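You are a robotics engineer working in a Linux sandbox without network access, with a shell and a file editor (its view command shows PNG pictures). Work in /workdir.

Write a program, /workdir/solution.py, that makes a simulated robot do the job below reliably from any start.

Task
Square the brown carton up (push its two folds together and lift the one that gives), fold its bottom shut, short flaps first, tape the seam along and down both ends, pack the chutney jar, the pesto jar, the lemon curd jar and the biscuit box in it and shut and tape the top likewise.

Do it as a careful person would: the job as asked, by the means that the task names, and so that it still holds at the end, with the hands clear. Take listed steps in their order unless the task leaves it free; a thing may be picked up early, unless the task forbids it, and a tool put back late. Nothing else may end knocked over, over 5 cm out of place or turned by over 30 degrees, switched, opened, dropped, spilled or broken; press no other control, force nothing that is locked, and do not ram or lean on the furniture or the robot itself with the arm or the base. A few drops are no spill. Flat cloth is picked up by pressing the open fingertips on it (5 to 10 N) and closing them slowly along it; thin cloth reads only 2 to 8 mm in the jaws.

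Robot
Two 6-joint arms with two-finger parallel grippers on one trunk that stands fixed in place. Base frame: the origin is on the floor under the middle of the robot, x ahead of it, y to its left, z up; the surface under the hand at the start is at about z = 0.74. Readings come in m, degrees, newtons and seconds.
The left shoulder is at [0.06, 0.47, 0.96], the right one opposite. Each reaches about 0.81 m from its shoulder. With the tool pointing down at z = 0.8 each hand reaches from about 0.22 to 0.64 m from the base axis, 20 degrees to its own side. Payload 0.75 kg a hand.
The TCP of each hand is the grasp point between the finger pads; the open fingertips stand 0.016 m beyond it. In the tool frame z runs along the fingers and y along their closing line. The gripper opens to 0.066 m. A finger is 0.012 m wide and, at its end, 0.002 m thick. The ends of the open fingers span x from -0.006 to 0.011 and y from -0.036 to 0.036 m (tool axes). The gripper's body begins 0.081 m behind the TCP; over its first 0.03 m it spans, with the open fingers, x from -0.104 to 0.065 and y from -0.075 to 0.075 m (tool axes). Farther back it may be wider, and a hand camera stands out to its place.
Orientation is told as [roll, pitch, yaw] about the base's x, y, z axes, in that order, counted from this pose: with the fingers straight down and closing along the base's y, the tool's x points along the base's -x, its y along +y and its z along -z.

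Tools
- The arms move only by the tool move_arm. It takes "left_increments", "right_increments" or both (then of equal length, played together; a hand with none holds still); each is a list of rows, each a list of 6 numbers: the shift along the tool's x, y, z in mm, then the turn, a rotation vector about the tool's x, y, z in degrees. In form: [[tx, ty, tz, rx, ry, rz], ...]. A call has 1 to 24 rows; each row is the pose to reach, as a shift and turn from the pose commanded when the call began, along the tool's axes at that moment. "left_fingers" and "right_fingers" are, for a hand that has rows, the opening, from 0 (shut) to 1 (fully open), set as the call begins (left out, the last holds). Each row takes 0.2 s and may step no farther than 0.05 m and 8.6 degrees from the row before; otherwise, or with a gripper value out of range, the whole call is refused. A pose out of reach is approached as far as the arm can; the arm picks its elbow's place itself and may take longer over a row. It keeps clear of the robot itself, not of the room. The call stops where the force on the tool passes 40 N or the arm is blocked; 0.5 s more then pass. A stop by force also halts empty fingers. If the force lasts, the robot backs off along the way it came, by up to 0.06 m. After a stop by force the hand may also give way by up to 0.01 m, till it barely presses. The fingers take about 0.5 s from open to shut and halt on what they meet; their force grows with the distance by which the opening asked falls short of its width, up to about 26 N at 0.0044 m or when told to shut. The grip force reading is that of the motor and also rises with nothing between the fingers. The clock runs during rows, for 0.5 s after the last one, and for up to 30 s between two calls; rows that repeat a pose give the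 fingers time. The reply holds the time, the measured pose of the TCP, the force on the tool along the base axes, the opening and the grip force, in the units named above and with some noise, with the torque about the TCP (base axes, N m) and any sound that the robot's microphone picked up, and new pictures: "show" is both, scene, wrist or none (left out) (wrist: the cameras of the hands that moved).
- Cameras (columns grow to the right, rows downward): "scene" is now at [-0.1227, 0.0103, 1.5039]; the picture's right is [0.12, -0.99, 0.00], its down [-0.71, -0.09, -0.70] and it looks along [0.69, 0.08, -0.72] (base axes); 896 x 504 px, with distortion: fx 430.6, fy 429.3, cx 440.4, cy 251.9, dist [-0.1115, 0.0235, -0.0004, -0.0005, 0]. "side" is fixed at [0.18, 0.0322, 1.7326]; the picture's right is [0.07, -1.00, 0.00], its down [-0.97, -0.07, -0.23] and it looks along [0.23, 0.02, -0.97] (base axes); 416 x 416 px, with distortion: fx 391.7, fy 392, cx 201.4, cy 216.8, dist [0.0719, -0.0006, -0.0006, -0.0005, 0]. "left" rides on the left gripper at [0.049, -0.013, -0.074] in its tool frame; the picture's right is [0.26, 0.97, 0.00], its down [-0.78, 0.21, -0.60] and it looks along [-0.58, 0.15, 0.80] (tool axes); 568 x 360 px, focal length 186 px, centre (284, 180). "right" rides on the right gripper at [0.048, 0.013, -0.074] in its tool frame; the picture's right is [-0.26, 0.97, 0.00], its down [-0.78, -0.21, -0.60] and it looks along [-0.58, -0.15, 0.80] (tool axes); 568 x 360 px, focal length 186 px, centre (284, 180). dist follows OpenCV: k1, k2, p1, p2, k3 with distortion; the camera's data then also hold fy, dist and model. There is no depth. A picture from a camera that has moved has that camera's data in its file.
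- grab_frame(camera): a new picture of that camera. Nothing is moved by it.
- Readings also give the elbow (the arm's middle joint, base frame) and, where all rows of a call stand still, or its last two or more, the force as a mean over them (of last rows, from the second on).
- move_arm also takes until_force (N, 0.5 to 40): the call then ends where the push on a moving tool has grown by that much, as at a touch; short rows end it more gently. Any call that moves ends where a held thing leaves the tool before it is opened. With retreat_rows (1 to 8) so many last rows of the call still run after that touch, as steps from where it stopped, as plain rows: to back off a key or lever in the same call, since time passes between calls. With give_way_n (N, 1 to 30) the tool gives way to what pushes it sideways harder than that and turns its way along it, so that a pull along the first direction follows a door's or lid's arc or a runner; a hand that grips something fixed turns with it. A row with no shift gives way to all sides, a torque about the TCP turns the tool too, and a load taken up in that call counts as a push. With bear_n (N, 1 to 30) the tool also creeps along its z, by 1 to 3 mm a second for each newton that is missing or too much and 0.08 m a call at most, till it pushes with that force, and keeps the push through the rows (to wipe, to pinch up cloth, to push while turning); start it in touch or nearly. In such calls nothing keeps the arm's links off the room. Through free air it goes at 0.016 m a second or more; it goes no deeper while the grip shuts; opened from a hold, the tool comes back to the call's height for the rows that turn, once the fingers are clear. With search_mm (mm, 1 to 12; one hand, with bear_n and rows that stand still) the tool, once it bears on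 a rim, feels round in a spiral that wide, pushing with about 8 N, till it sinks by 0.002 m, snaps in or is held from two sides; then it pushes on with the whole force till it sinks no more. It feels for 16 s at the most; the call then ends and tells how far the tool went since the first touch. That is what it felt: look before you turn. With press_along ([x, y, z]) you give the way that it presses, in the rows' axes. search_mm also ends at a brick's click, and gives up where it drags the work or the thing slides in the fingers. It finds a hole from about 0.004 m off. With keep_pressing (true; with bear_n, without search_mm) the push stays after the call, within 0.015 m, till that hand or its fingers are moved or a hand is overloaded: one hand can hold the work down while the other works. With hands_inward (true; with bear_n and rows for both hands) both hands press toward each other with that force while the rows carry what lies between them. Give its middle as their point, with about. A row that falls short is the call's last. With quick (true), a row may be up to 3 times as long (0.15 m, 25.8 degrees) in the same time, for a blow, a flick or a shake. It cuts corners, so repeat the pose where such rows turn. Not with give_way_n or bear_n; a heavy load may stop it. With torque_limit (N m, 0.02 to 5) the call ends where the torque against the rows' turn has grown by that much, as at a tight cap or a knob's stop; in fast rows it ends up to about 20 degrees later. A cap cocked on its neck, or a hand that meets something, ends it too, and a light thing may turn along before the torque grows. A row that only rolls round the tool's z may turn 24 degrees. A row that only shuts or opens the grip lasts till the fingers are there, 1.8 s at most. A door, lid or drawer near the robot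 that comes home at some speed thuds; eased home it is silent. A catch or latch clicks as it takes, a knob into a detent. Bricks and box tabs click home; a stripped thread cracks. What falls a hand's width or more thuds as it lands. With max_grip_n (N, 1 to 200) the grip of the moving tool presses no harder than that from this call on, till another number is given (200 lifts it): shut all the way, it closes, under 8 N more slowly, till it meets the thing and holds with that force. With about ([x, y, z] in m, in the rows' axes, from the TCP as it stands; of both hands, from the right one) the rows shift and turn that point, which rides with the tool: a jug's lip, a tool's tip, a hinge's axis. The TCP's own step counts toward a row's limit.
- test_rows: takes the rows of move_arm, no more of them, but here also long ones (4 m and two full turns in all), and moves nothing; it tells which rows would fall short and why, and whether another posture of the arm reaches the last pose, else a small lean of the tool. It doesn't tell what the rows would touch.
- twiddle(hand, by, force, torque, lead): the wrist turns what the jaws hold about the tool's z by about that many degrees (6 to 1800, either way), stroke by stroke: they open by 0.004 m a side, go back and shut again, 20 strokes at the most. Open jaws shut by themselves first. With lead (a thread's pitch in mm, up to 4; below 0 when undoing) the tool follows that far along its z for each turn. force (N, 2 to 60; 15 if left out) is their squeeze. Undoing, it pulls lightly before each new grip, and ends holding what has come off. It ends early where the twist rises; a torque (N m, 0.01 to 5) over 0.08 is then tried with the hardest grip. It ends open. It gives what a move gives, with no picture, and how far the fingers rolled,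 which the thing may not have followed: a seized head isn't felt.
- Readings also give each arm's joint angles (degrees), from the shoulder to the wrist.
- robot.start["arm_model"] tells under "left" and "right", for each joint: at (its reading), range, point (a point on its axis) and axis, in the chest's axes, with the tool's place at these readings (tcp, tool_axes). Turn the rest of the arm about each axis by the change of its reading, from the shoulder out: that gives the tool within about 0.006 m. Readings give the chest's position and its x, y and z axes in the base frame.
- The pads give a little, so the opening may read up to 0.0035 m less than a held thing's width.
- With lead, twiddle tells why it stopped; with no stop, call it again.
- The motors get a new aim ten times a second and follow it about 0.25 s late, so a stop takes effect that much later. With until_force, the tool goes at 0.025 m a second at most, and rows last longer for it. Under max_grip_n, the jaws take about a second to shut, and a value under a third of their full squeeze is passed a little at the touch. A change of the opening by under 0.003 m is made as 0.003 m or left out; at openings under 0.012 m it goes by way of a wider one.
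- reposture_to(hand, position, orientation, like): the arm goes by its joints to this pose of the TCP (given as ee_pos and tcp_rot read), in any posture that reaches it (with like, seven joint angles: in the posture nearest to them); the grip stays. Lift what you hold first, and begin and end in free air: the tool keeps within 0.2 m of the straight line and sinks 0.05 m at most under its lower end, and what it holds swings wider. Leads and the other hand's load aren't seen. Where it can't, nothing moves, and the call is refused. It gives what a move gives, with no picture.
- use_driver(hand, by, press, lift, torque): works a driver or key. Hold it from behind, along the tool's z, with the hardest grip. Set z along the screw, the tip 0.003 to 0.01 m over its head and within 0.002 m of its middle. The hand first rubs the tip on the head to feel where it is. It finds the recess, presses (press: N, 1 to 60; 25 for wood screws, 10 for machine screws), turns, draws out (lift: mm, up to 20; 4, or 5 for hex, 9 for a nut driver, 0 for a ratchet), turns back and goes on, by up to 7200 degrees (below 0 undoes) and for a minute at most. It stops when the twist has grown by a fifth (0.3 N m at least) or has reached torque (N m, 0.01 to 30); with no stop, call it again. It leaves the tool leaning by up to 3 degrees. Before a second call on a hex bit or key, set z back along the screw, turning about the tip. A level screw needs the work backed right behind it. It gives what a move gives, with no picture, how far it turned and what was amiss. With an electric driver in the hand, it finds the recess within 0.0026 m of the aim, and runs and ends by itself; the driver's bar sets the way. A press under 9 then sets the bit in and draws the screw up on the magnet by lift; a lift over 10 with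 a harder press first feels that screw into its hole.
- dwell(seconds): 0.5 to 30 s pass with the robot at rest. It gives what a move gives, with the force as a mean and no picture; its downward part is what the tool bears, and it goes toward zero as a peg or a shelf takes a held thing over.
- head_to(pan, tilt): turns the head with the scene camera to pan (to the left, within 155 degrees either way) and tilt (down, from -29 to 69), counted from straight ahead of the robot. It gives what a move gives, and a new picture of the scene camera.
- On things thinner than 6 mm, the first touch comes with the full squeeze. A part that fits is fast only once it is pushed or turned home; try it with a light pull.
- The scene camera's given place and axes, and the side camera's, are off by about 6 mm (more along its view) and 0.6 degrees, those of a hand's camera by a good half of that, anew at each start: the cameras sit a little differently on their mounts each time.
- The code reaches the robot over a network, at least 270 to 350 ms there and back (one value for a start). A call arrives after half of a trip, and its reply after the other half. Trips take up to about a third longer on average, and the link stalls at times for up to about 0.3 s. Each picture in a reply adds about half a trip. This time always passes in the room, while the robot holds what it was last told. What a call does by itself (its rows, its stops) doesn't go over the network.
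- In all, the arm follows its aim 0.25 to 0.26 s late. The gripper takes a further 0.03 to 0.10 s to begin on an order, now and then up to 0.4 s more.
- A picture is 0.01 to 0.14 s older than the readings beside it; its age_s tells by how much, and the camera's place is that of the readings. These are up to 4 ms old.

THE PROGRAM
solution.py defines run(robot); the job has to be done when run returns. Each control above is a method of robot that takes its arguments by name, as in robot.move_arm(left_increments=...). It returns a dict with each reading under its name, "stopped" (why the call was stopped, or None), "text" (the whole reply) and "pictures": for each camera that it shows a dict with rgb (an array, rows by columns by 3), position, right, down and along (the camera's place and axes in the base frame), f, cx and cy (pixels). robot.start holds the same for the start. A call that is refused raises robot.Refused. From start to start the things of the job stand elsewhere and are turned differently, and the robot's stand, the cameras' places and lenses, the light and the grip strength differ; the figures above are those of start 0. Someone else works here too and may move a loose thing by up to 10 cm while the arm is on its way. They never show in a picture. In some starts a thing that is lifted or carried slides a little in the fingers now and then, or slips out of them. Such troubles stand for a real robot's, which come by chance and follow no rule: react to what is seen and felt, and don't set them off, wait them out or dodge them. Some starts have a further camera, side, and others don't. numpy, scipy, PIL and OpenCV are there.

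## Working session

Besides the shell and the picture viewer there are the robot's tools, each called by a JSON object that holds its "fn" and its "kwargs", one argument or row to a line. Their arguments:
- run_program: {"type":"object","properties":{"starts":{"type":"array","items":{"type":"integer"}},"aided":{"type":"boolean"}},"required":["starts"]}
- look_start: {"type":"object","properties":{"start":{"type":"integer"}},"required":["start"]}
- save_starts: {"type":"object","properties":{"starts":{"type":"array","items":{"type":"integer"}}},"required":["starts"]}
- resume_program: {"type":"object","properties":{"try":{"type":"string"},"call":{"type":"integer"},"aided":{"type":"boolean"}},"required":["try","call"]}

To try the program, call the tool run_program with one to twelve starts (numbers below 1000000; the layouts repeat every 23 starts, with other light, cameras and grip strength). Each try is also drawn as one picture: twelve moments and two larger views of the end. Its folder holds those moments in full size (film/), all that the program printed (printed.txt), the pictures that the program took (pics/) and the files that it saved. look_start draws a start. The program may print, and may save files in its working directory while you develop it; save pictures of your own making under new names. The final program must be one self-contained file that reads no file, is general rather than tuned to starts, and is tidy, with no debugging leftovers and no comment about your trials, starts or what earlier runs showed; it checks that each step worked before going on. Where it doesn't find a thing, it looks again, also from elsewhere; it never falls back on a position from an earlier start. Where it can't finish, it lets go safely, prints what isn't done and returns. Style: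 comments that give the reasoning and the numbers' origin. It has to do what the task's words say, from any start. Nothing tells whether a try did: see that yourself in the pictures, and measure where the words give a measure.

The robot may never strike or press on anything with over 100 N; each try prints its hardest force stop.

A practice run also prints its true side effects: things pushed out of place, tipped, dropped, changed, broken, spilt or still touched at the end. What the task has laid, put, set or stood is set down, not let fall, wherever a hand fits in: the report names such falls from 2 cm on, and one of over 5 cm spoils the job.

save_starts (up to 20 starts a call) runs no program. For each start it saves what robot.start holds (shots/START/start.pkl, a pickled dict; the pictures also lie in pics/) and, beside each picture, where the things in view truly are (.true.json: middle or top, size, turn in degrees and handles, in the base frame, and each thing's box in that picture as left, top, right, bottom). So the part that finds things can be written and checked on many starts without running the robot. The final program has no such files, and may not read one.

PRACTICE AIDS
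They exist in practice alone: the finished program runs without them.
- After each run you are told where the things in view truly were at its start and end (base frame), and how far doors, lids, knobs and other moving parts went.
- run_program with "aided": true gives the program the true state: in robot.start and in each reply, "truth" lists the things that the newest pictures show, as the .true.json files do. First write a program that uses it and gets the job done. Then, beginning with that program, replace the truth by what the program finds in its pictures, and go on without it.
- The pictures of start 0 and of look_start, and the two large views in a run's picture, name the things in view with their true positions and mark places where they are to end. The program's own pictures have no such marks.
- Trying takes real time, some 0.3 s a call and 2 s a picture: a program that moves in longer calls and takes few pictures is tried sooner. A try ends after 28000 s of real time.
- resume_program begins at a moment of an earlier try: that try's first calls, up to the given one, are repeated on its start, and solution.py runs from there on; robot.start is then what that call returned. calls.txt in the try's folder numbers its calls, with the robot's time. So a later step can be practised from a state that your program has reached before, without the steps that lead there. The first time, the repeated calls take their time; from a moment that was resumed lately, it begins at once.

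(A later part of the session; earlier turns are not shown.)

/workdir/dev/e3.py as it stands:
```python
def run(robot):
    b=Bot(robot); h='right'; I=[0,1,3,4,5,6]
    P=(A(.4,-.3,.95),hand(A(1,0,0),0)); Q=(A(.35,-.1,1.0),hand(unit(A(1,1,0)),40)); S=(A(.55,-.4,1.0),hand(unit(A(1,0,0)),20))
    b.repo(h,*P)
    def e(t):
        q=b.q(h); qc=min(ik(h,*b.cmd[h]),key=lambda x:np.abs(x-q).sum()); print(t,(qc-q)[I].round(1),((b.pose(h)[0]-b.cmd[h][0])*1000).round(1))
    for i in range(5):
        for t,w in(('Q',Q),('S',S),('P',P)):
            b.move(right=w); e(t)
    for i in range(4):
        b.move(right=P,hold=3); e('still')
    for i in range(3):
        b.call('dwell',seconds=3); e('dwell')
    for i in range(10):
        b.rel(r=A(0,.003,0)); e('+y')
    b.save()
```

```bash
cd /workdir && ./L | cut -c1-170
```

```text
/workdir/runs/043_start0/ 02:35
dragged #8 lw=2 | c [0.388, -0.093, 0.742] -69.0 0 
in 0.0079 #27 l tip[0.349 0.013 0.743] lag[-2.  2. -4.] F[-5.  8. 10.] g0.0000 r tip[ 0.465 -0.287  0.772] lag[-2. -1. -3.] F[-6. -5.  1.] g0.0659
0.015 6 #28 r tip[ 0.465 -0.286  0.788] lag[-1. -0. -1.] F[ 1. -4. -5.] g0.0659
 #29 lw=2 | c [0.384, -0.079, 0.747] -69.0 3 
0.025 11 #30 r tip[ 0.467 -0.284  0.8  ] lag[-3. -1. -3.] F[ 6. -7. -5.] g0.0659
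 #31 lw=2 | c [0.385, -0.078, 0.75] -68.0 5 
0.035 15 #32 r tip[ 0.465 -0.283  0.811] lag[-2. -0. -4.] F[  4. -11.  -3.] g0.0659
 #33 lw=2 | c [0.384, -0.077, 0.753] -69.0 7 
0.040 18 #34 r tip[ 0.465 -0.282  0.816] lag[-3.  0. -4.] F[  6. -15.  -3.] g0.0659
 #35 lw=2 | c [0.384, -0.077, 0.755] -69.0 8 
0.040 12 #36 r tip[ 0.465 -0.282  0.817] lag[-3. -0. -5.] F[ 9. -9. -2.] g0.0659
 #37 lw=2 | c [0.384, -0.077, 0.755] -69.0 8 
0.050 6 #38 r tip[ 0.466 -0.28   0.825] lag[-4.  1. -4.] F[ 8. -4. -4.] g0.0659
 #39 lw=2 | c [0.385, -0.076, 0.758] -68.0 9 
0.080 5 #40 r tip[ 0.462 -0.275  0.854] lag[-5. 10. -2.] F[ 2. -7. -4.] g0.0659
 #41 lw=2 | c [0.384, -0.075, 0.766] -69.0 14 
0.040 5 #42 r tip[ 0.463 -0.283  0.811] lag[-1.  1.  1.] F[ 2. -5.  3.] g0.0659
 #43 lw=2 | c [0.384, -0.077, 0.754] -69.0 7 
0.002 5 #44 r tip[ 0.464 -0.287  0.774] lag[0. 0. 0.] F[-2. -4.  2.] g0.0659
 #45 lw=2 | c [0.384, -0.079, 0.743] -69.0 1 
shut
in 0.0013 #53 l tip[0.35  0.012 0.743] lag[-4.  3. -4.] F[-3.  5.  9.] g0.0000 r tip[ 0.455 -0.29   0.765] lag[5. 0. 2.] F[ 2. -4.  0.] g0.0659
0.015 6 #54 r tip[ 0.451 -0.291  0.777] lag[4. 1. 3.] F[ 8. -4. -5.] g0.0659
 #55 lw=2 | c [0.385, -0.08, 0.745] -71.0 2 
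0.025 11 #56 r tip[ 0.448 -0.286  0.789] lag[ 6. -2.  1.] F[ 6. -6. -4.] g0.0659
 #57 lw=2 | c [0.385, -0.078, 0.752] -72.0 6 
0.035 15 #58 r tip[ 0.444 -0.279  0.797] lag[ 9. -7.  3.] F[ 6. -8. -4.] g0.0659
 #59 lw=2 | c [0.384, -0.078, 0.754] -72.0 7 
slipped
```

```bash
cd /workdir && python3 - <<'EOF'
import cv2,numpy as np
a=cv2.imread('start0/pics/000_left.png'); b=cv2.imread('start0/pics/000_scene.png')[150:250,240:380]
import glob
c=cv2.imread(sorted(glob.glob('runs/042*/pics/*_scene.png'))[5])[210:310,570:680]
A=cv2.resize(a,None,fx=1.5,fy=1.5,interpolation=cv2.INTER_CUBIC); B=cv2.resize(b,(378,270),interpolation=cv2.INTER_CUBIC); C=cv2.resize(c,(378,270),interpolation=cv2.INTER_CUBIC)
im=np.hstack([A,np.vstack([B,C])]); im=(255*(im/255.)**.6).astype(np.uint8); cv2.imwrite('v/m.png',im)
EOF
```

```text
(no output)
```

View /workdir/v/m.png

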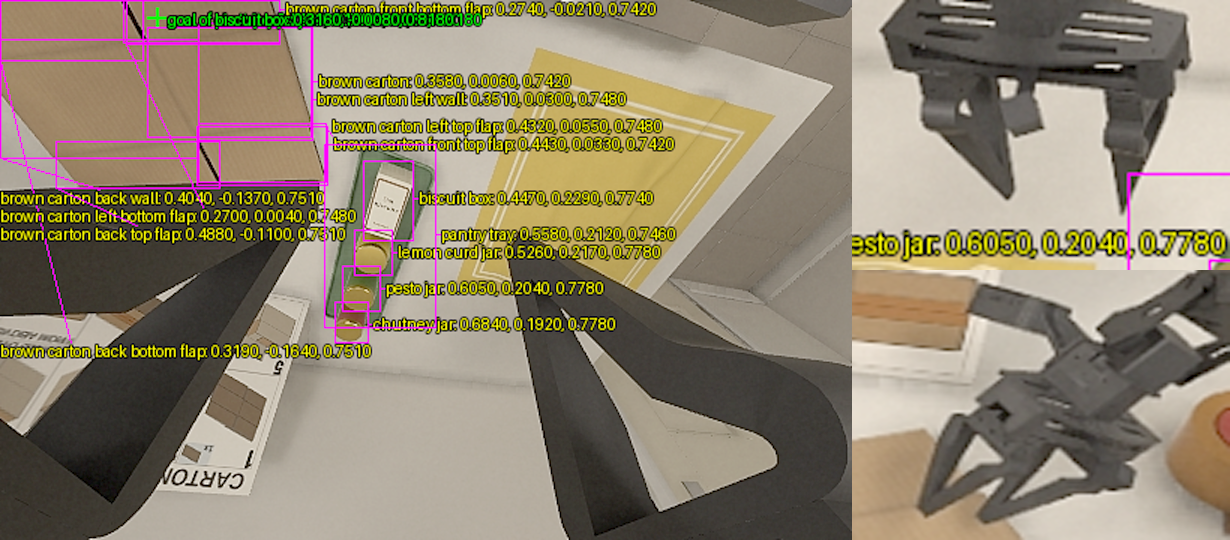

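```bash
cd /workdir && ls dev src
```

```text
dev:
an1.py
an2.py
an3.py
an4.py
an5.py
cal.py
cam.py
dry.py
e1.py
e10.py
e11.py
e12.py
e13.py
e2.py
e3.py
e4.py
e5.py
e6.py
e7.py
e8.py
e9.py
gun0.py
hooks.py
lay.py
lib.py
mont.py
p1.py
t.py

src:
a_core.py
c_square.py
```

```bash
cd /workdir && cat src/a_core.py
```

```text
import warnings

import cv2
import numpy as np
from scipy import ndimage, optimize
from scipy.spatial.transform import Rotation

warnings.filterwarnings("ignore", message="Gimbal lock")


class Failed(Exception):
    """A step did not work and cannot be repeated to any purpose."""


# ----------------------------------------------------------------------------
# Geometry.  A pose is a pair (position, rotation matrix) in the base frame.
# ----------------------------------------------------------------------------
X, Y, Z = np.eye(3)
FINGERS_DOWN = np.diag([-1.0, 1.0, -1.0])


def vec(*parts):
    return np.array(parts, float)


def unit(v):
    return np.asarray(v, float) / np.linalg.norm(v)


def flat(v):
    return np.asarray(v, float) * (1, 1, 0)


def heading(degrees):
    return vec(np.cos(np.radians(degrees)), np.sin(np.radians(degrees)), 0)


def bearing(v):
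    return float(np.degrees(np.arctan2(v[1], v[0])))


def wrap(degrees, period=360):
    return (degrees + period / 2) % period - period / 2


def turn(axis, degrees):
    return Rotation.from_rotvec(unit(axis) * np.radians(degrees)).as_matrix()


def rotvec(matrix):
    return np.degrees(Rotation.from_matrix(matrix).as_rotvec())


def tool_axes(along, back):
    """Tool frame whose fingers point `along` and whose x (the camera's side) is nearest to `back`."""
    z = unit(along)
    x = unit(back - (back @ z) * z)
    return np.column_stack([x, np.cross(z, x), z])


def leaning(toward, tilt):
    """Fingers `tilt` degrees up from straight down toward a level direction, camera below."""
    s, c = np.sin(np.radians(tilt)), np.cos(np.radians(tilt))
    return tool_axes(toward * s - Z * c, -toward * c - Z * s)


TIP = 0.016  # the fingertips stand this far beyond the TCP


def tips_at(point, axes):
    return point - axes[:, 2] * TIP, axes


# ----------------------------------------------------------------------------
# The arms.  Link lengths and joint ranges are those of robot.start["arm_model"].
# ----------------------------------------------------------------------------
UPPER_ARM = vec(0.05955, 0, 0.3)
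FOREARM, HAND = 0.3, 0.1998
RANGES = np.array([[-175, 175], [-104, 70], [2, 178], [-175, 175], [-105, 126], [-175, 175]], float)
STIFFNESS = vec(84, 265, 240, 64, 120, 20)  # N m / rad, from the force readings while pressing


class Arm:
    """Kinematics of one arm, and the command that brings its soft joints to a wanted pose."""

    def __init__(self, name):
        self.name = name
        self.sign = 1 if name == "right" else -1
        self.shoulder = vec(0.06, -0.47 * self.sign, 0.96)

    def read(self, reply):
        name = self.name
        axes = Rotation.from_euler("xyz", reply[name + "_tcp_rot"], degrees=True).as_matrix()
        self.pose = vec(*reply[name + "_ee_pos"]), axes @ FINGERS_DOWN
        self.joints = np.delete(vec(*reply[name + "_joint angles"]), 2)
        self.force = vec(*reply[name + "_wrist_force"])
        self.gap = reply[name + "_finger_gap"]

    def take_stock(self):
        """After a stop the robot's command is the measured pose."""
        self.goal = self.sent = self.pose
        self.goal_joints = self.joints
        self.lean = np.zeros(6)
        self.trim = np.zeros(6)
        self.push = np.zeros(3)

    def chain(self, q):
        """Elbow, wrist and tool pose at these joint angles."""
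        axes = turn(Z, self.sign * q[0]) @ turn(Y, q[1])
        elbow = self.shoulder + axes @ UPPER_ARM
        axes = axes @ turn(Y, q[2] - 90)
        wrist = elbow + axes[:, 0] * FOREARM
        axes = axes @ turn(X, self.sign * q[3]) @ turn(Y, q[4]) @ turn(X, self.sign * q[5])
        return elbow, wrist, (wrist + axes[:, 0] * HAND, axes[:, ::-1] * (-1, 1, 1))

    def postures(self, pose):
        """The two elbow-up solutions (wrist plain, wrist flipped), or none when out of reach."""
        position, axes = pose
        wrist = position - axes[:, 2] * HAND - self.shoulder
        upper, span, out = np.linalg.norm(UPPER_ARM), np.linalg.norm(wrist), np.hypot(*wrist[:2])
        cosine = (upper ** 2 + span ** 2 - FOREARM ** 2) / (2 * upper * span)
        if abs(cosine) > 1:
            return []
        rise = np.arctan2(wrist[2], out) + np.arccos(cosine)
        slope = np.degrees(np.arctan2(wrist[2] - upper * np.sin(rise), out - upper * np.cos(rise)))
        shoulder = 90 - np.degrees(rise + np.arctan2(UPPER_ARM[0], UPPER_ARM[2]))
        forearm = turn(Z, bearing(wrist)) @ turn(Y, -slope)
        a, b, c = Rotation.from_matrix(forearm.T @ (axes * (-1, 1, 1))[:, ::-1]).as_euler("XYX", degrees=True)
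        arm = self.sign * bearing(wrist), shoulder, 90 - slope - shoulder
        return [vec(*arm, self.sign * a, b, self.sign * c),
                vec(*arm, wrap(self.sign * a + 180), -b, wrap(self.sign * c + 180))]

    def nearest(self, pose, q):
        """The posture that a continuous motion from q takes; rolls may run past their ranges."""
        found = [q + wrap(p - q) for p in self.postures(pose)]
        return min(found, key=lambda p: np.abs(p - q).sum()) if found else None

    def aim(self, pose, fade=True):
        """Make `pose` the goal and return the command for it: goal plus sag plus friction lag."""
        q = self.nearest(pose, self.goal_joints)
        if q is None or room(q) < 0:
            raise Failed(f"the {self.name} arm cannot reach {np.round(pose[0], 3)}")
        self.lean = np.clip(self.lean + (q - self.goal_joints) / 0.2, -1, 1)
        if fade:  # a correction only holds near the place where it was measured
            self.trim = self.trim * np.exp(-np.linalg.norm(pose[0] - self.goal[0]) / 0.15)
        self.goal, self.goal_joints = pose, q
        # Fitted to the joint readings in free air: gravity pulls shoulder and elbow down, and a moving
        # joint trails by its friction, which in the shoulder grows with the hand's lever (degrees).
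        lever = np.linalg.norm(flat(pose[0] - pose[1][:, 2] * HAND * 0.6 - self.shoulder))
        sag = vec(0, 2.75 * lever - 0.25, 0.5, 0, 0, 0)
        friction = vec(0.15, 1.8 * lever - 0.05, 0.53, 0.2, 0.22, 0.22)
        give = self.give(q, self.push) if self.push.any() else 0
        return self.chain(np.clip(q - sag + self.lean * friction + self.trim + give, *RANGES.T))[2]

    def give(self, q, force):
        """By how many degrees the joints must be sent past q to press with this force at the fingertips."""
        tips = [pose[0] + pose[1][:, 2] * TIP for *_, pose in map(self.chain, [q, *(q + np.eye(6) * 0.1)])]
        return np.degrees((tips[1:] - tips[0]) @ force / np.radians(0.1) / STIFFNESS)

    @property
    def lag(self):
        """How far the tool has stayed behind its goal: about 2 mm in free air, more against a thing."""
        return self.goal[0] - self.pose[0]

    @property
    def tips(self):
        return self.pose[0] + self.pose[1][:, 2] * TIP

    def shifted(self, by):
        return self.goal[0] + by, self.goal[1]


def room(q):
    """Degrees left to the nearest joint limit."""
    return float(np.minimum(q - RANGES[:, 0], RANGES[:, 1] - q).min())


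def between(start, end, count):
    swing = Rotation.from_matrix(start[1].T @ end[1]).as_rotvec()
    return [(start[0] + (end[0] - start[0]) * t, start[1] @ Rotation.from_rotvec(swing * t).as_matrix())
            for t in np.arange(1, count + 1) / count]


def increment(base, pose):
    return [*map(float, base[1].T @ (pose[0] - base[0]) * 1000), *map(float, rotvec(base[1].T @ pose[1]))]


class Body:
    """Both arms, moved by poses in the base frame."""

    def __init__(self, robot):
        self.robot = robot
        self.left, self.right = self.arms = Arm("left"), Arm("right")
        for arm in self.arms:
            arm.read(robot.start)
            arm.take_stock()

    def call(self, name, **arguments):
        reply = getattr(self.robot, name)(**arguments)
        if "left_ee_pos" in reply:
            for arm in self.arms:
                arm.read(reply)
        return reply

    def reposture(self, arm, q):
        """Go to these joint angles by the robot's own planner, which also makes the command known."""
        arm.goal_joints, arm.lean, arm.trim = q, np.zeros(6), np.zeros(6)
        position, axes = arm.sent = arm.aim(arm.chain(q)[2])
        self.call("reposture_to", hand=arm.name, position=position.tolist(), like=np.insert(q, 2, 0).tolist(),
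                  orientation=Rotation.from_matrix(axes @ FINGERS_DOWN).as_euler("xyz", degrees=True).tolist())

    def move(self, paths, step=0.03, swing=6.0, fingers=None, rest=0, **options):
        """Play {arm: pose or list of poses} together.  Returns why the robot stopped, or None.

        step (m) and swing (degrees) limit a row of 0.2 s; rest adds rows that stand still.
        """
        fingers = fingers or {}
        paths = {arm: [path] if isinstance(path, tuple) else list(path) for arm, path in paths.items()}
        for arm in fingers:
            paths.setdefault(arm, [arm.goal])
        rows = {arm: [] for arm in paths}
        for i in range(max(map(len, paths.values()))):
            ends = {arm: path[min(i, len(path) - 1)] for arm, path in paths.items()}
            count = max(max(np.linalg.norm(end[0] - arm.goal[0]) / step,
                            np.linalg.norm(rotvec(arm.goal[1].T @ end[1])) / swing) for arm, end in ends.items())
            for arm, end in ends.items():
                rows[arm] += [arm.aim(pose) for pose in between(arm.goal, end, max(1, int(np.ceil(count - 1e-6))))]
        return self.send({arm: poses + poses[-1:] * rest for arm, poses in rows.items()}, fingers, **options)

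    def send(self, rows, fingers=None, **options):
        for first in range(0, len(next(iter(rows.values()))), 24):
            arguments = dict(options)
            for arm, poses in rows.items():
                batch = poses[first:first + 24]
                arguments[arm.name + "_increments"] = [increment(arm.sent, pose) for pose in batch]
                arm.sent = batch[-1]
                if fingers and arm in fingers and first == 0:
                    arguments[arm.name + "_fingers"] = float(fingers[arm])
            stopped = self.call("move_arm", **arguments)["stopped"]
            if stopped:
                for arm in rows:
                    arm.take_stock()
                return stopped
        return None

    def settle(self, *arms):
        """In free air: take out what the readings show to be left of the error."""
        rows = {}
        for arm in arms:
            error = arm.goal_joints - arm.nearest(arm.pose, arm.goal_joints)
            error[3:] *= abs(arm.goal_joints[4]) > 12  # a straight wrist's rolls are ill-defined
            lean = np.clip(arm.lean + error / 0.2, -1, 1)
            arm.lean, arm.trim = lean, np.clip(arm.trim + 0.8 * error, -2.5, 2.5)
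            rows[arm] = [arm.aim(arm.goal)]
        return self.send(rows)

    def place(self, paths, **options):
        """Move through free air and settle."""
        return self.move(paths, **options) or self.settle(*paths)

    def grip(self, fingers, **options):
        return self.move({}, fingers=fingers, rest=3, **options)

    def travel(self, targets, **options):
        """Go by the joints to {arm: joint angles}; the caller sees to it that the way is free."""
        count = max(np.max(np.abs(q - arm.goal_joints) / (3.5, 3, 4, 5, 4, 6)) for arm, q in targets.items())
        shares = np.linspace(0, 1, int(count) + 2)[1:]
        return self.move({arm: [arm.chain(arm.goal_joints + (q - arm.goal_joints) * t)[2] for t in shares]
                          for arm, q in targets.items()}, step=0.045, swing=7.5, **options)

    def feel(self, ways, reach, lag=0.004, step=0.004):
        """Advance {arm: direction} in steps till each arm trails by `lag`, so touches something.

        The force readings carry up to 15 N of friction, while the pose readings are steady.
        Returns the arms that touched within `reach`.
        """
        ways, touched = dict(ways), []
        for _ in range(int(np.ceil(reach / step))):
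            stopped = self.move({arm: arm.shifted(way * step) for arm, way in ways.items()})
            for arm in [arm for arm, way in ways.items() if stopped or arm.lag @ way > lag]:
                touched.append(arm)
                del ways[arm]
            if not ways:
                break
        return touched
```

```bash
cd /workdir && cat src/c_square.py dev/hooks.py dev/p1.py
```

```text
# ----------------------------------------------------------------------------
# Squaring the carton.  Flat, it has a frame: `origin` under the middle of the front wall, `across`
# from its left fold to its right one, and `up` toward the top flaps.
# ----------------------------------------------------------------------------
TABLE = 0.74
LENGTH, WIDTH, HEIGHT, FLAP, BOARD = 0.2, 0.15, 0.101, 0.074, 0.0035
SQUARING_PLACE = vec(0.39, -0.10, TABLE), heading(-70)  # clear of the tray, both folds in easy reach


def drag_flat(body, origin, across):
    """Slide the flat carton to the squaring place under both hands: one hand alone would spin it."""
    def pads(origin, across, height):
        return {body.left: tips_at(origin - across * 0.07 + Z * height, leaning(across, 12)),
                body.right: tips_at(origin + across * 0.2 + Z * height, leaning(-across, 12))}

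    body.place(pads(origin, across, 0.035), fingers={body.left: 1, body.right: 1})
    body.move(pads(origin, across, 0.008), step=0.008)
    body.move(pads(*SQUARING_PLACE, 0.008), step=0.012)
    body.move({arm: [(arm.pose[0] + Z * 0.005, arm.goal[1]), (arm.pose[0] + Z * 0.055, arm.goal[1])]
               for arm in body.arms})


def hook(tip, across, tilt):
    """The open right hand, pointing back along `across`, with its lower fingertip at `tip`."""
    axes = tool_axes(turn(np.cross(Z, across), tilt) @ -Z, np.cross(across, Z))
    return tips_at(tip + np.cross(np.cross(across, Z), -axes[:, 2]) * 0.034, axes)


def buckle(body, origin, across):
    """Push the two folds together and lift the right one, till the tube pops open.

    Returns where the left fingertip stands on the table and where the right wall's crease lies.
    """
    left, right = body.arms
    folds = origin - across * LENGTH / 2, origin + across * (LENGTH / 2 + WIDTH)

    def outside(gap, height):
        return {left: tips_at(folds[0] - across * gap + Z * height, leaning(across, 15)),
                right: hook(folds[1] + across * gap + Z * height, across, 35)}

    body.move(outside(0.025, 0.06), fingers={left: 0, right: 1})
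    body.place(outside(0.016, 0.017))
    body.feel({left: -Z, right: -Z}, 0.03, lag=0.003, step=0.003)
    stop, floor, axes = left.tips, flat(right.goal[0]) + Z * right.pose[0][2], right.goal[1]
    body.move({left: (flat(left.goal[0]) + Z * (left.pose[0][2] - 0.004), left.goal[1])})

    # The push only buckles the carton where it acts on the crease itself, in the middle of the 7 mm
    # edge: higher up the tip slips over it, lower down it presses the carton shut.
    height = 0.0055
    for _ in range(6):
        body.move({right: (floor + Z * (height + 0.002), axes)})
        body.place({right: (floor + Z * height, axes)})
        if not body.feel({right: -across}, 0.08, lag=0.007, step=0.008):
            height -= 0.002
        else:
            right.goal, right.push = (right.pose[0], axes), -across * 6
            body.move({right: right.goal}, rest=1)
            fold = right.pose[0]
            body.st('in %.4f'%(fold[2]-floor[2]))
            outcome = lift_fold(body, fold, across)
            log(outcome)
            if outcome == "open":
                return stop, flat(fold) - across * (WIDTH - 0.020) + Z * (TABLE + 0.004)
            height += -0.002 if outcome == "slipped" else 0.0015
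            floor = floor + across * ((fold - floor) @ across + 0.016)
        right.push = np.zeros(3)
        body.move({right: (flat(floor) + Z * max(right.goal[0][2], floor[2] + 0.01), axes)})
    raise Failed("the flat carton did not buckle open")


def lift_fold(body, fold, across):
    """Lift the pushed fold along the right wall's arc.  Tells "open", "slipped" or "shut"."""
    right = body.right
    axes = right.goal[1]

    def go(rise, force):
        """Returns by how much the hand is ahead of the arc."""
        right.push = -across * force
        body.move({right: (fold + Z * rise - across * (WIDTH - np.sqrt(WIDTH ** 2 - rise ** 2)), axes)},
                  step=0.01, rest=1)
        body.st('%.3f %d'%(rise,force),[right]); body.ang()
        return right.lag @ across

    # Once the carton hangs, its weight helps to open it.
    for rise, force in ((0.015, 6), (0.025, 11), (0.035, 15), (0.04, 18), (0.04, 12), (0.05, 6)):
        if go(rise, force) > 0.009:
            return "slipped"
    # At this height the fold of a carton that is still flat lies 14 mm outside the arc.
    ahead = go(0.08, 5)
    if ahead > 0.009:
        return "slipped"
    if ahead > -0.007:
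        return "open"
    go(0.04, 5)
    go(0.002, 5)
    return "shut"


def open_tube(body, stop, crease, across):
    """Swing the right wall up and on to 135 degrees, the creases' limit: it springs back to 88."""
    left, right = body.arms
    up = np.cross(Z, across)

    def wall(angle, radius, tilt, shift):
        """The hook's fingertip on the outer face of the right wall."""
        swing = turn(-up, angle)
        return hook(crease + across * shift + swing @ (across * radius - Z * 0.007), across, tilt)

    def roof(angle, shift, press):
        """The other fingertip on the upper wall, which it carries along by friction."""
        corner = crease + across * shift + turn(-up, angle) @ across * WIDTH
        return hook(corner + across * 0.010 - Z * (0.006 + press), across, 8)

    right.push = -across * 3
    body.move({right: [wall(40, 0.147, 35, 0), wall(48, 0.142, 35, 0)]}, step=0.012)
    body.st(48); body.ang()
    # The rising left wall would meet the left hand's camera: that hand leans away, a little sideways
    # to keep its wrist bent, and so that it does not reach over the tray the tube is handed on.
    right.push = np.zeros(3)
    for angle, tilt, shift, lean in ((48, 35, 0.01, 15), (50, 33, 0.045, 22), (62, 25, 0.07, 33), (78, 12, 0.09, 40)):
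        axes = tool_axes(across * np.tan(np.radians(lean)) - up * shift * 3 - Z, -across)
        body.move({right: wall(angle, 0.14, tilt, shift),
                   left: tips_at(stop + Z * 0.012 + across * shift, axes)}, step=0.012)
        body.st(angle); body.ang()
    body.move({right: roof(80, shift, 0.004)})
    body.st(80); body.ang()
    body.move({left: [left.shifted(Z * 0.06 - across * 0.02), tips_at(stop + Z * 0.25 - across * 0.06, leaning(across, 10))]})
    body.ang('left away')
    body.move({right: [roof(angle, shift, 0.004) for angle in (92, 104, 116, 126, 136)]}, step=0.012, rest=2)
    body.st(136); body.ang()
    body.move({right: [roof(120, shift, 0), roof(105, shift, -0.003), roof(90, shift, -0.01), roof(90, shift, -0.05)]}, step=0.015)


WORK_PLACE = vec(0.35, -0.07, TABLE), heading(155)  # both hands reach all four flaps, and the gun the seam


def stand_tube(body, origin, across):
    """Take the lying tube by its upper bottom flap and stand it, bottom up, at the work place."""
    left, right = body.arms
    up = np.cross(Z, across)
    axes = tool_axes(up * np.cos(0.35) - Z * np.sin(0.35), across)
    grasp = origin - up * (HEIGHT / 2 + 0.05) + Z * (WIDTH + 0.006)
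    body.travel({right: right.postures((grasp - up * 0.05 + Z * 0.12, axes))[0]}, fingers={right: 1})
    body.move({right: (grasp - up * 0.06 + Z * 0.01, axes)}, step=0.02)
    body.place({right: (grasp, axes)}, step=0.02)
    body.grip({right: 0})
    body.st('grip'); body.ang()
    # Turning about the level long edge keeps the tube's weight from shearing it.
    centre, along = WORK_PLACE
    hold = flat(centre) + np.cross(Z, along) * WIDTH / 2 + Z * 1.0
    body.move({right: [(grasp + Z * 0.06 + up * 0.02, turn(across, -15) @ axes),
                       (grasp + Z * 0.13 + up * 0.05, turn(across, -35) @ axes),
                       (grasp + Z * 0.13 + up * 0.07, tool_axes(-Z, across)),
                       (vec(0.36, -0.19, 1.02), tool_axes(-Z, heading(-135))),
                       (hold, tool_axes(-Z, along))]}, step=0.015, swing=4)
    body.ang()
    body.place({right: right.shifted(-Z * 0.012)})
    body.feel({right: -Z}, 0.03, lag=0.002, step=0.003)
    body.st('down'); body.ang()

# ======================= development hooks =======================
import builtins,pickle,os,glob,time as _time
np.set_printoptions(precision=4, suppress=True, linewidth=200)
_log=open('log.txt','a') if os.path.exists('.link') else None
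def log(*a):
    builtins.print(*a,file=_log,flush=True) if _log else builtins.print(*a)
A=vec
_Body=Body
class Body(_Body):
    def __init__(s,robot,resume=None):
        _Body.__init__(s,robot); s.n=0; s.T={}; s.hist={}; s.note(robot.start); s.extra={}
        if resume:
            run,n=resume; H=pickle.load(open(glob.glob('/workdir/runs/%s*/hist.pkl'%run)[0],'rb'))
            s.n=n; s.hist={k:v for k,v in H.items() if k<=n}; st=pickle.loads(H[n])
            for a in s.arms:
                if n and 'left_ee_pos' in robot.start: a.__dict__.update({k:v for k,v in st[a.name].items() if k not in('pose','joints','force','gap')})
                else: a.__dict__.update(st[a.name])
            s.T=st['T']; s.extra=st['extra']
        else:
            for a in s.arms: s.reposture(a,a.joints)
    def note(s,r):
        for t in r.get('truth') or []: s.T[t['name']]=dict(t,at=s.n)
        if r.get('stopped'): log('STOPPED',s.n,r['stopped'][:110])
        ex=[l for l in r['text'].split('\n') if l and not l.startswith(('left_','right_','chest','head pan','time_s','taken','left joints allow','right joints allow','stops so far','stopped in'))]
        if ex: log('  [%d]'%s.n,' | '.join(ex))
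    def call(s,name,**k):
        r=_Body.call(s,name,**k); s.n+=1; s.note(r)
        for a in s.arms:
            if a.name+'_increments' in k and abs(a.joints[4])<18: log('   !! %s q5=%.0f at %d'%(a.name,a.joints[4],s.n))
        if 0:
            with open('stiff.pkl','ab') as f: pickle.dump([(a.name,a.nearest(a.sent,a.goal_joints),a.joints,a.force,r[a.name+'_moment']) for a in s.arms],f)
        return r
    def mark(s,tag=None):
        s.hist[s.n]=pickle.dumps(dict(left=s.left.__dict__,right=s.right.__dict__,T=s.T,extra=s.extra)); pickle.dump(s.hist,open('hist.pkl','wb'))
        if tag: log('== MARK',tag,s.n)
    def grab(s,*cams):
        for c in cams: r=s.call('grab_frame',camera=c)
        return r['pictures'][cams[-1]]
    def st(s,tag='',arms=None):
        s.mark()
        log(tag,'#%d'%s.n,*['%s tip%s lag%s F%s g%.4f'%(a.name[0],a.tips.round(3),(a.lag*1000).round(0),a.force.round(0),a.gap) for a in arms or s.arms])
    def ang(s,tag='',cam='scene'):
        if cam: s.grab(cam)
        o=[]; s.mark()
        for n,t in sorted(s.T.items()):
            if 'now' in t and t['at']>=s.n-1 and (abs(t['now'])>2.5 or 'flap' not in n) and n[13:] not in('back wall','right wall'): o.append('%s=%.0f'%(''.join(w[0] for w in n.split()[2:]) if 'flap' not in n else n.split()[2][:2]+n.split()[3][0].upper(),t['now']))
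        c=s.T.get('brown carton',{})
        log(tag,'#%d'%s.n,' '.join(o),'| c',c.get('centre'),c.get('yaw'),c.get('tilt'),'' if c.get('at',0)>=s.n-1 else 'old')
    def repo(s,arm,pose,flip=0):
        q=arm.postures(pose)[flip]; arm.goal_joints=q; arm.lean*=0; arm.trim*=0; p,R=arm.sent=arm.aim(pose)
        return s.call('reposture_to',hand=arm.name,position=list(map(float,p)),orientation=list(map(float,Rotation.from_matrix(R@FINGERS_DOWN).as_euler('xyz',degrees=True))),like=list(map(float,np.insert(q,2,0))))
def flat_frame(T):
    i=T['brown carton inside']; u=heading(i['yaw']); v=np.cross(Z,u)
    o=A(*i['top'])+v*.0445; o[2]=.74
    return o,u,v
def dump(b,*names):
    for n,t in sorted(b.T.items()):
        if t['at']>=b.n-1 and any(k in n for k in names): log('    ',n,{k:v for k,v in t.items() if k not in('name','box','at','moves','shut_open')})
def cframe(b):
    c=b.T['brown carton']; u=heading(c['yaw']); return A(*c['centre'][:2],.74),u,np.cross(Z,u)
def hinge(b,name):
    t=b.T['brown carton '+name+' flap']; ax=unit(A(*t['axis'])); return A(*t['pivot']),ax,np.cross(ax,Z)
def run(robot):
    b=Body(robot); o,u,v=flat_frame(b.T); L,R=b.arms
    drag_flat(b,o,u); b.ang('dragged')
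    o,u,v=cframe(b); stop,crease=buckle(b,o,u); o,u_,v=cframe(b); log('crease',crease,'true',o+u_*.1)
    open_tube(b,stop,crease,u); b.ang('squared')
    if b.T['brown carton left wall']['now']<70: return
    o,u,v=cframe(b); stand_tube(b,o,u); b.mark('standing')
```

```bash
cd /workdir && ls runs | tail -50 | tr '\n' ' '; echo; grep -n "def run" -A45 dev/e3.py | head -90
```

```text
003_start0 004_start0 005_start0 006_start0 007_start0 008_start1 009_start0 010_start1 011_start0 012_start0 013_start0 014_start0 015_start0 016_start0 017_start0 018_start0 019_start0 020_start0 020_start1 020_start2 021_start3 021_start4 022_start0 023_start0 024_start0 025_start0 026_start0 027_start0 028_start0 029_start0 030_start0 031_start0 032_start0 033_start0 034_start0 035_start0 036_start0 037_start0 038_start0 039_start0 040_start0 041_start0 042_start0 043_start0 
1:def run(robot):
2-    b=Bot(robot); h='right'; I=[0,1,3,4,5,6]
3-    P=(A(.4,-.3,.95),hand(A(1,0,0),0)); Q=(A(.35,-.1,1.0),hand(unit(A(1,1,0)),40)); S=(A(.55,-.4,1.0),hand(unit(A(1,0,0)),20))
4-    b.repo(h,*P)
5-    def e(t):
6-        q=b.q(h); qc=min(ik(h,*b.cmd[h]),key=lambda x:np.abs(x-q).sum()); print(t,(qc-q)[I].round(1),((b.pose(h)[0]-b.cmd[h][0])*1000).round(1))
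7-    for i in range(5):
8-        for t,w in(('Q',Q),('S',S),('P',P)):
9-            b.move(right=w); e(t)
10-    for i in range(4):
11-        b.move(right=P,hold=3); e('still')
12-    for i in range(3):
13-        b.call('dwell',seconds=3); e('dwell')
14-    for i in range(10):
15-        b.rel(r=A(0,.003,0)); e('+y')
16-    b.save()
```

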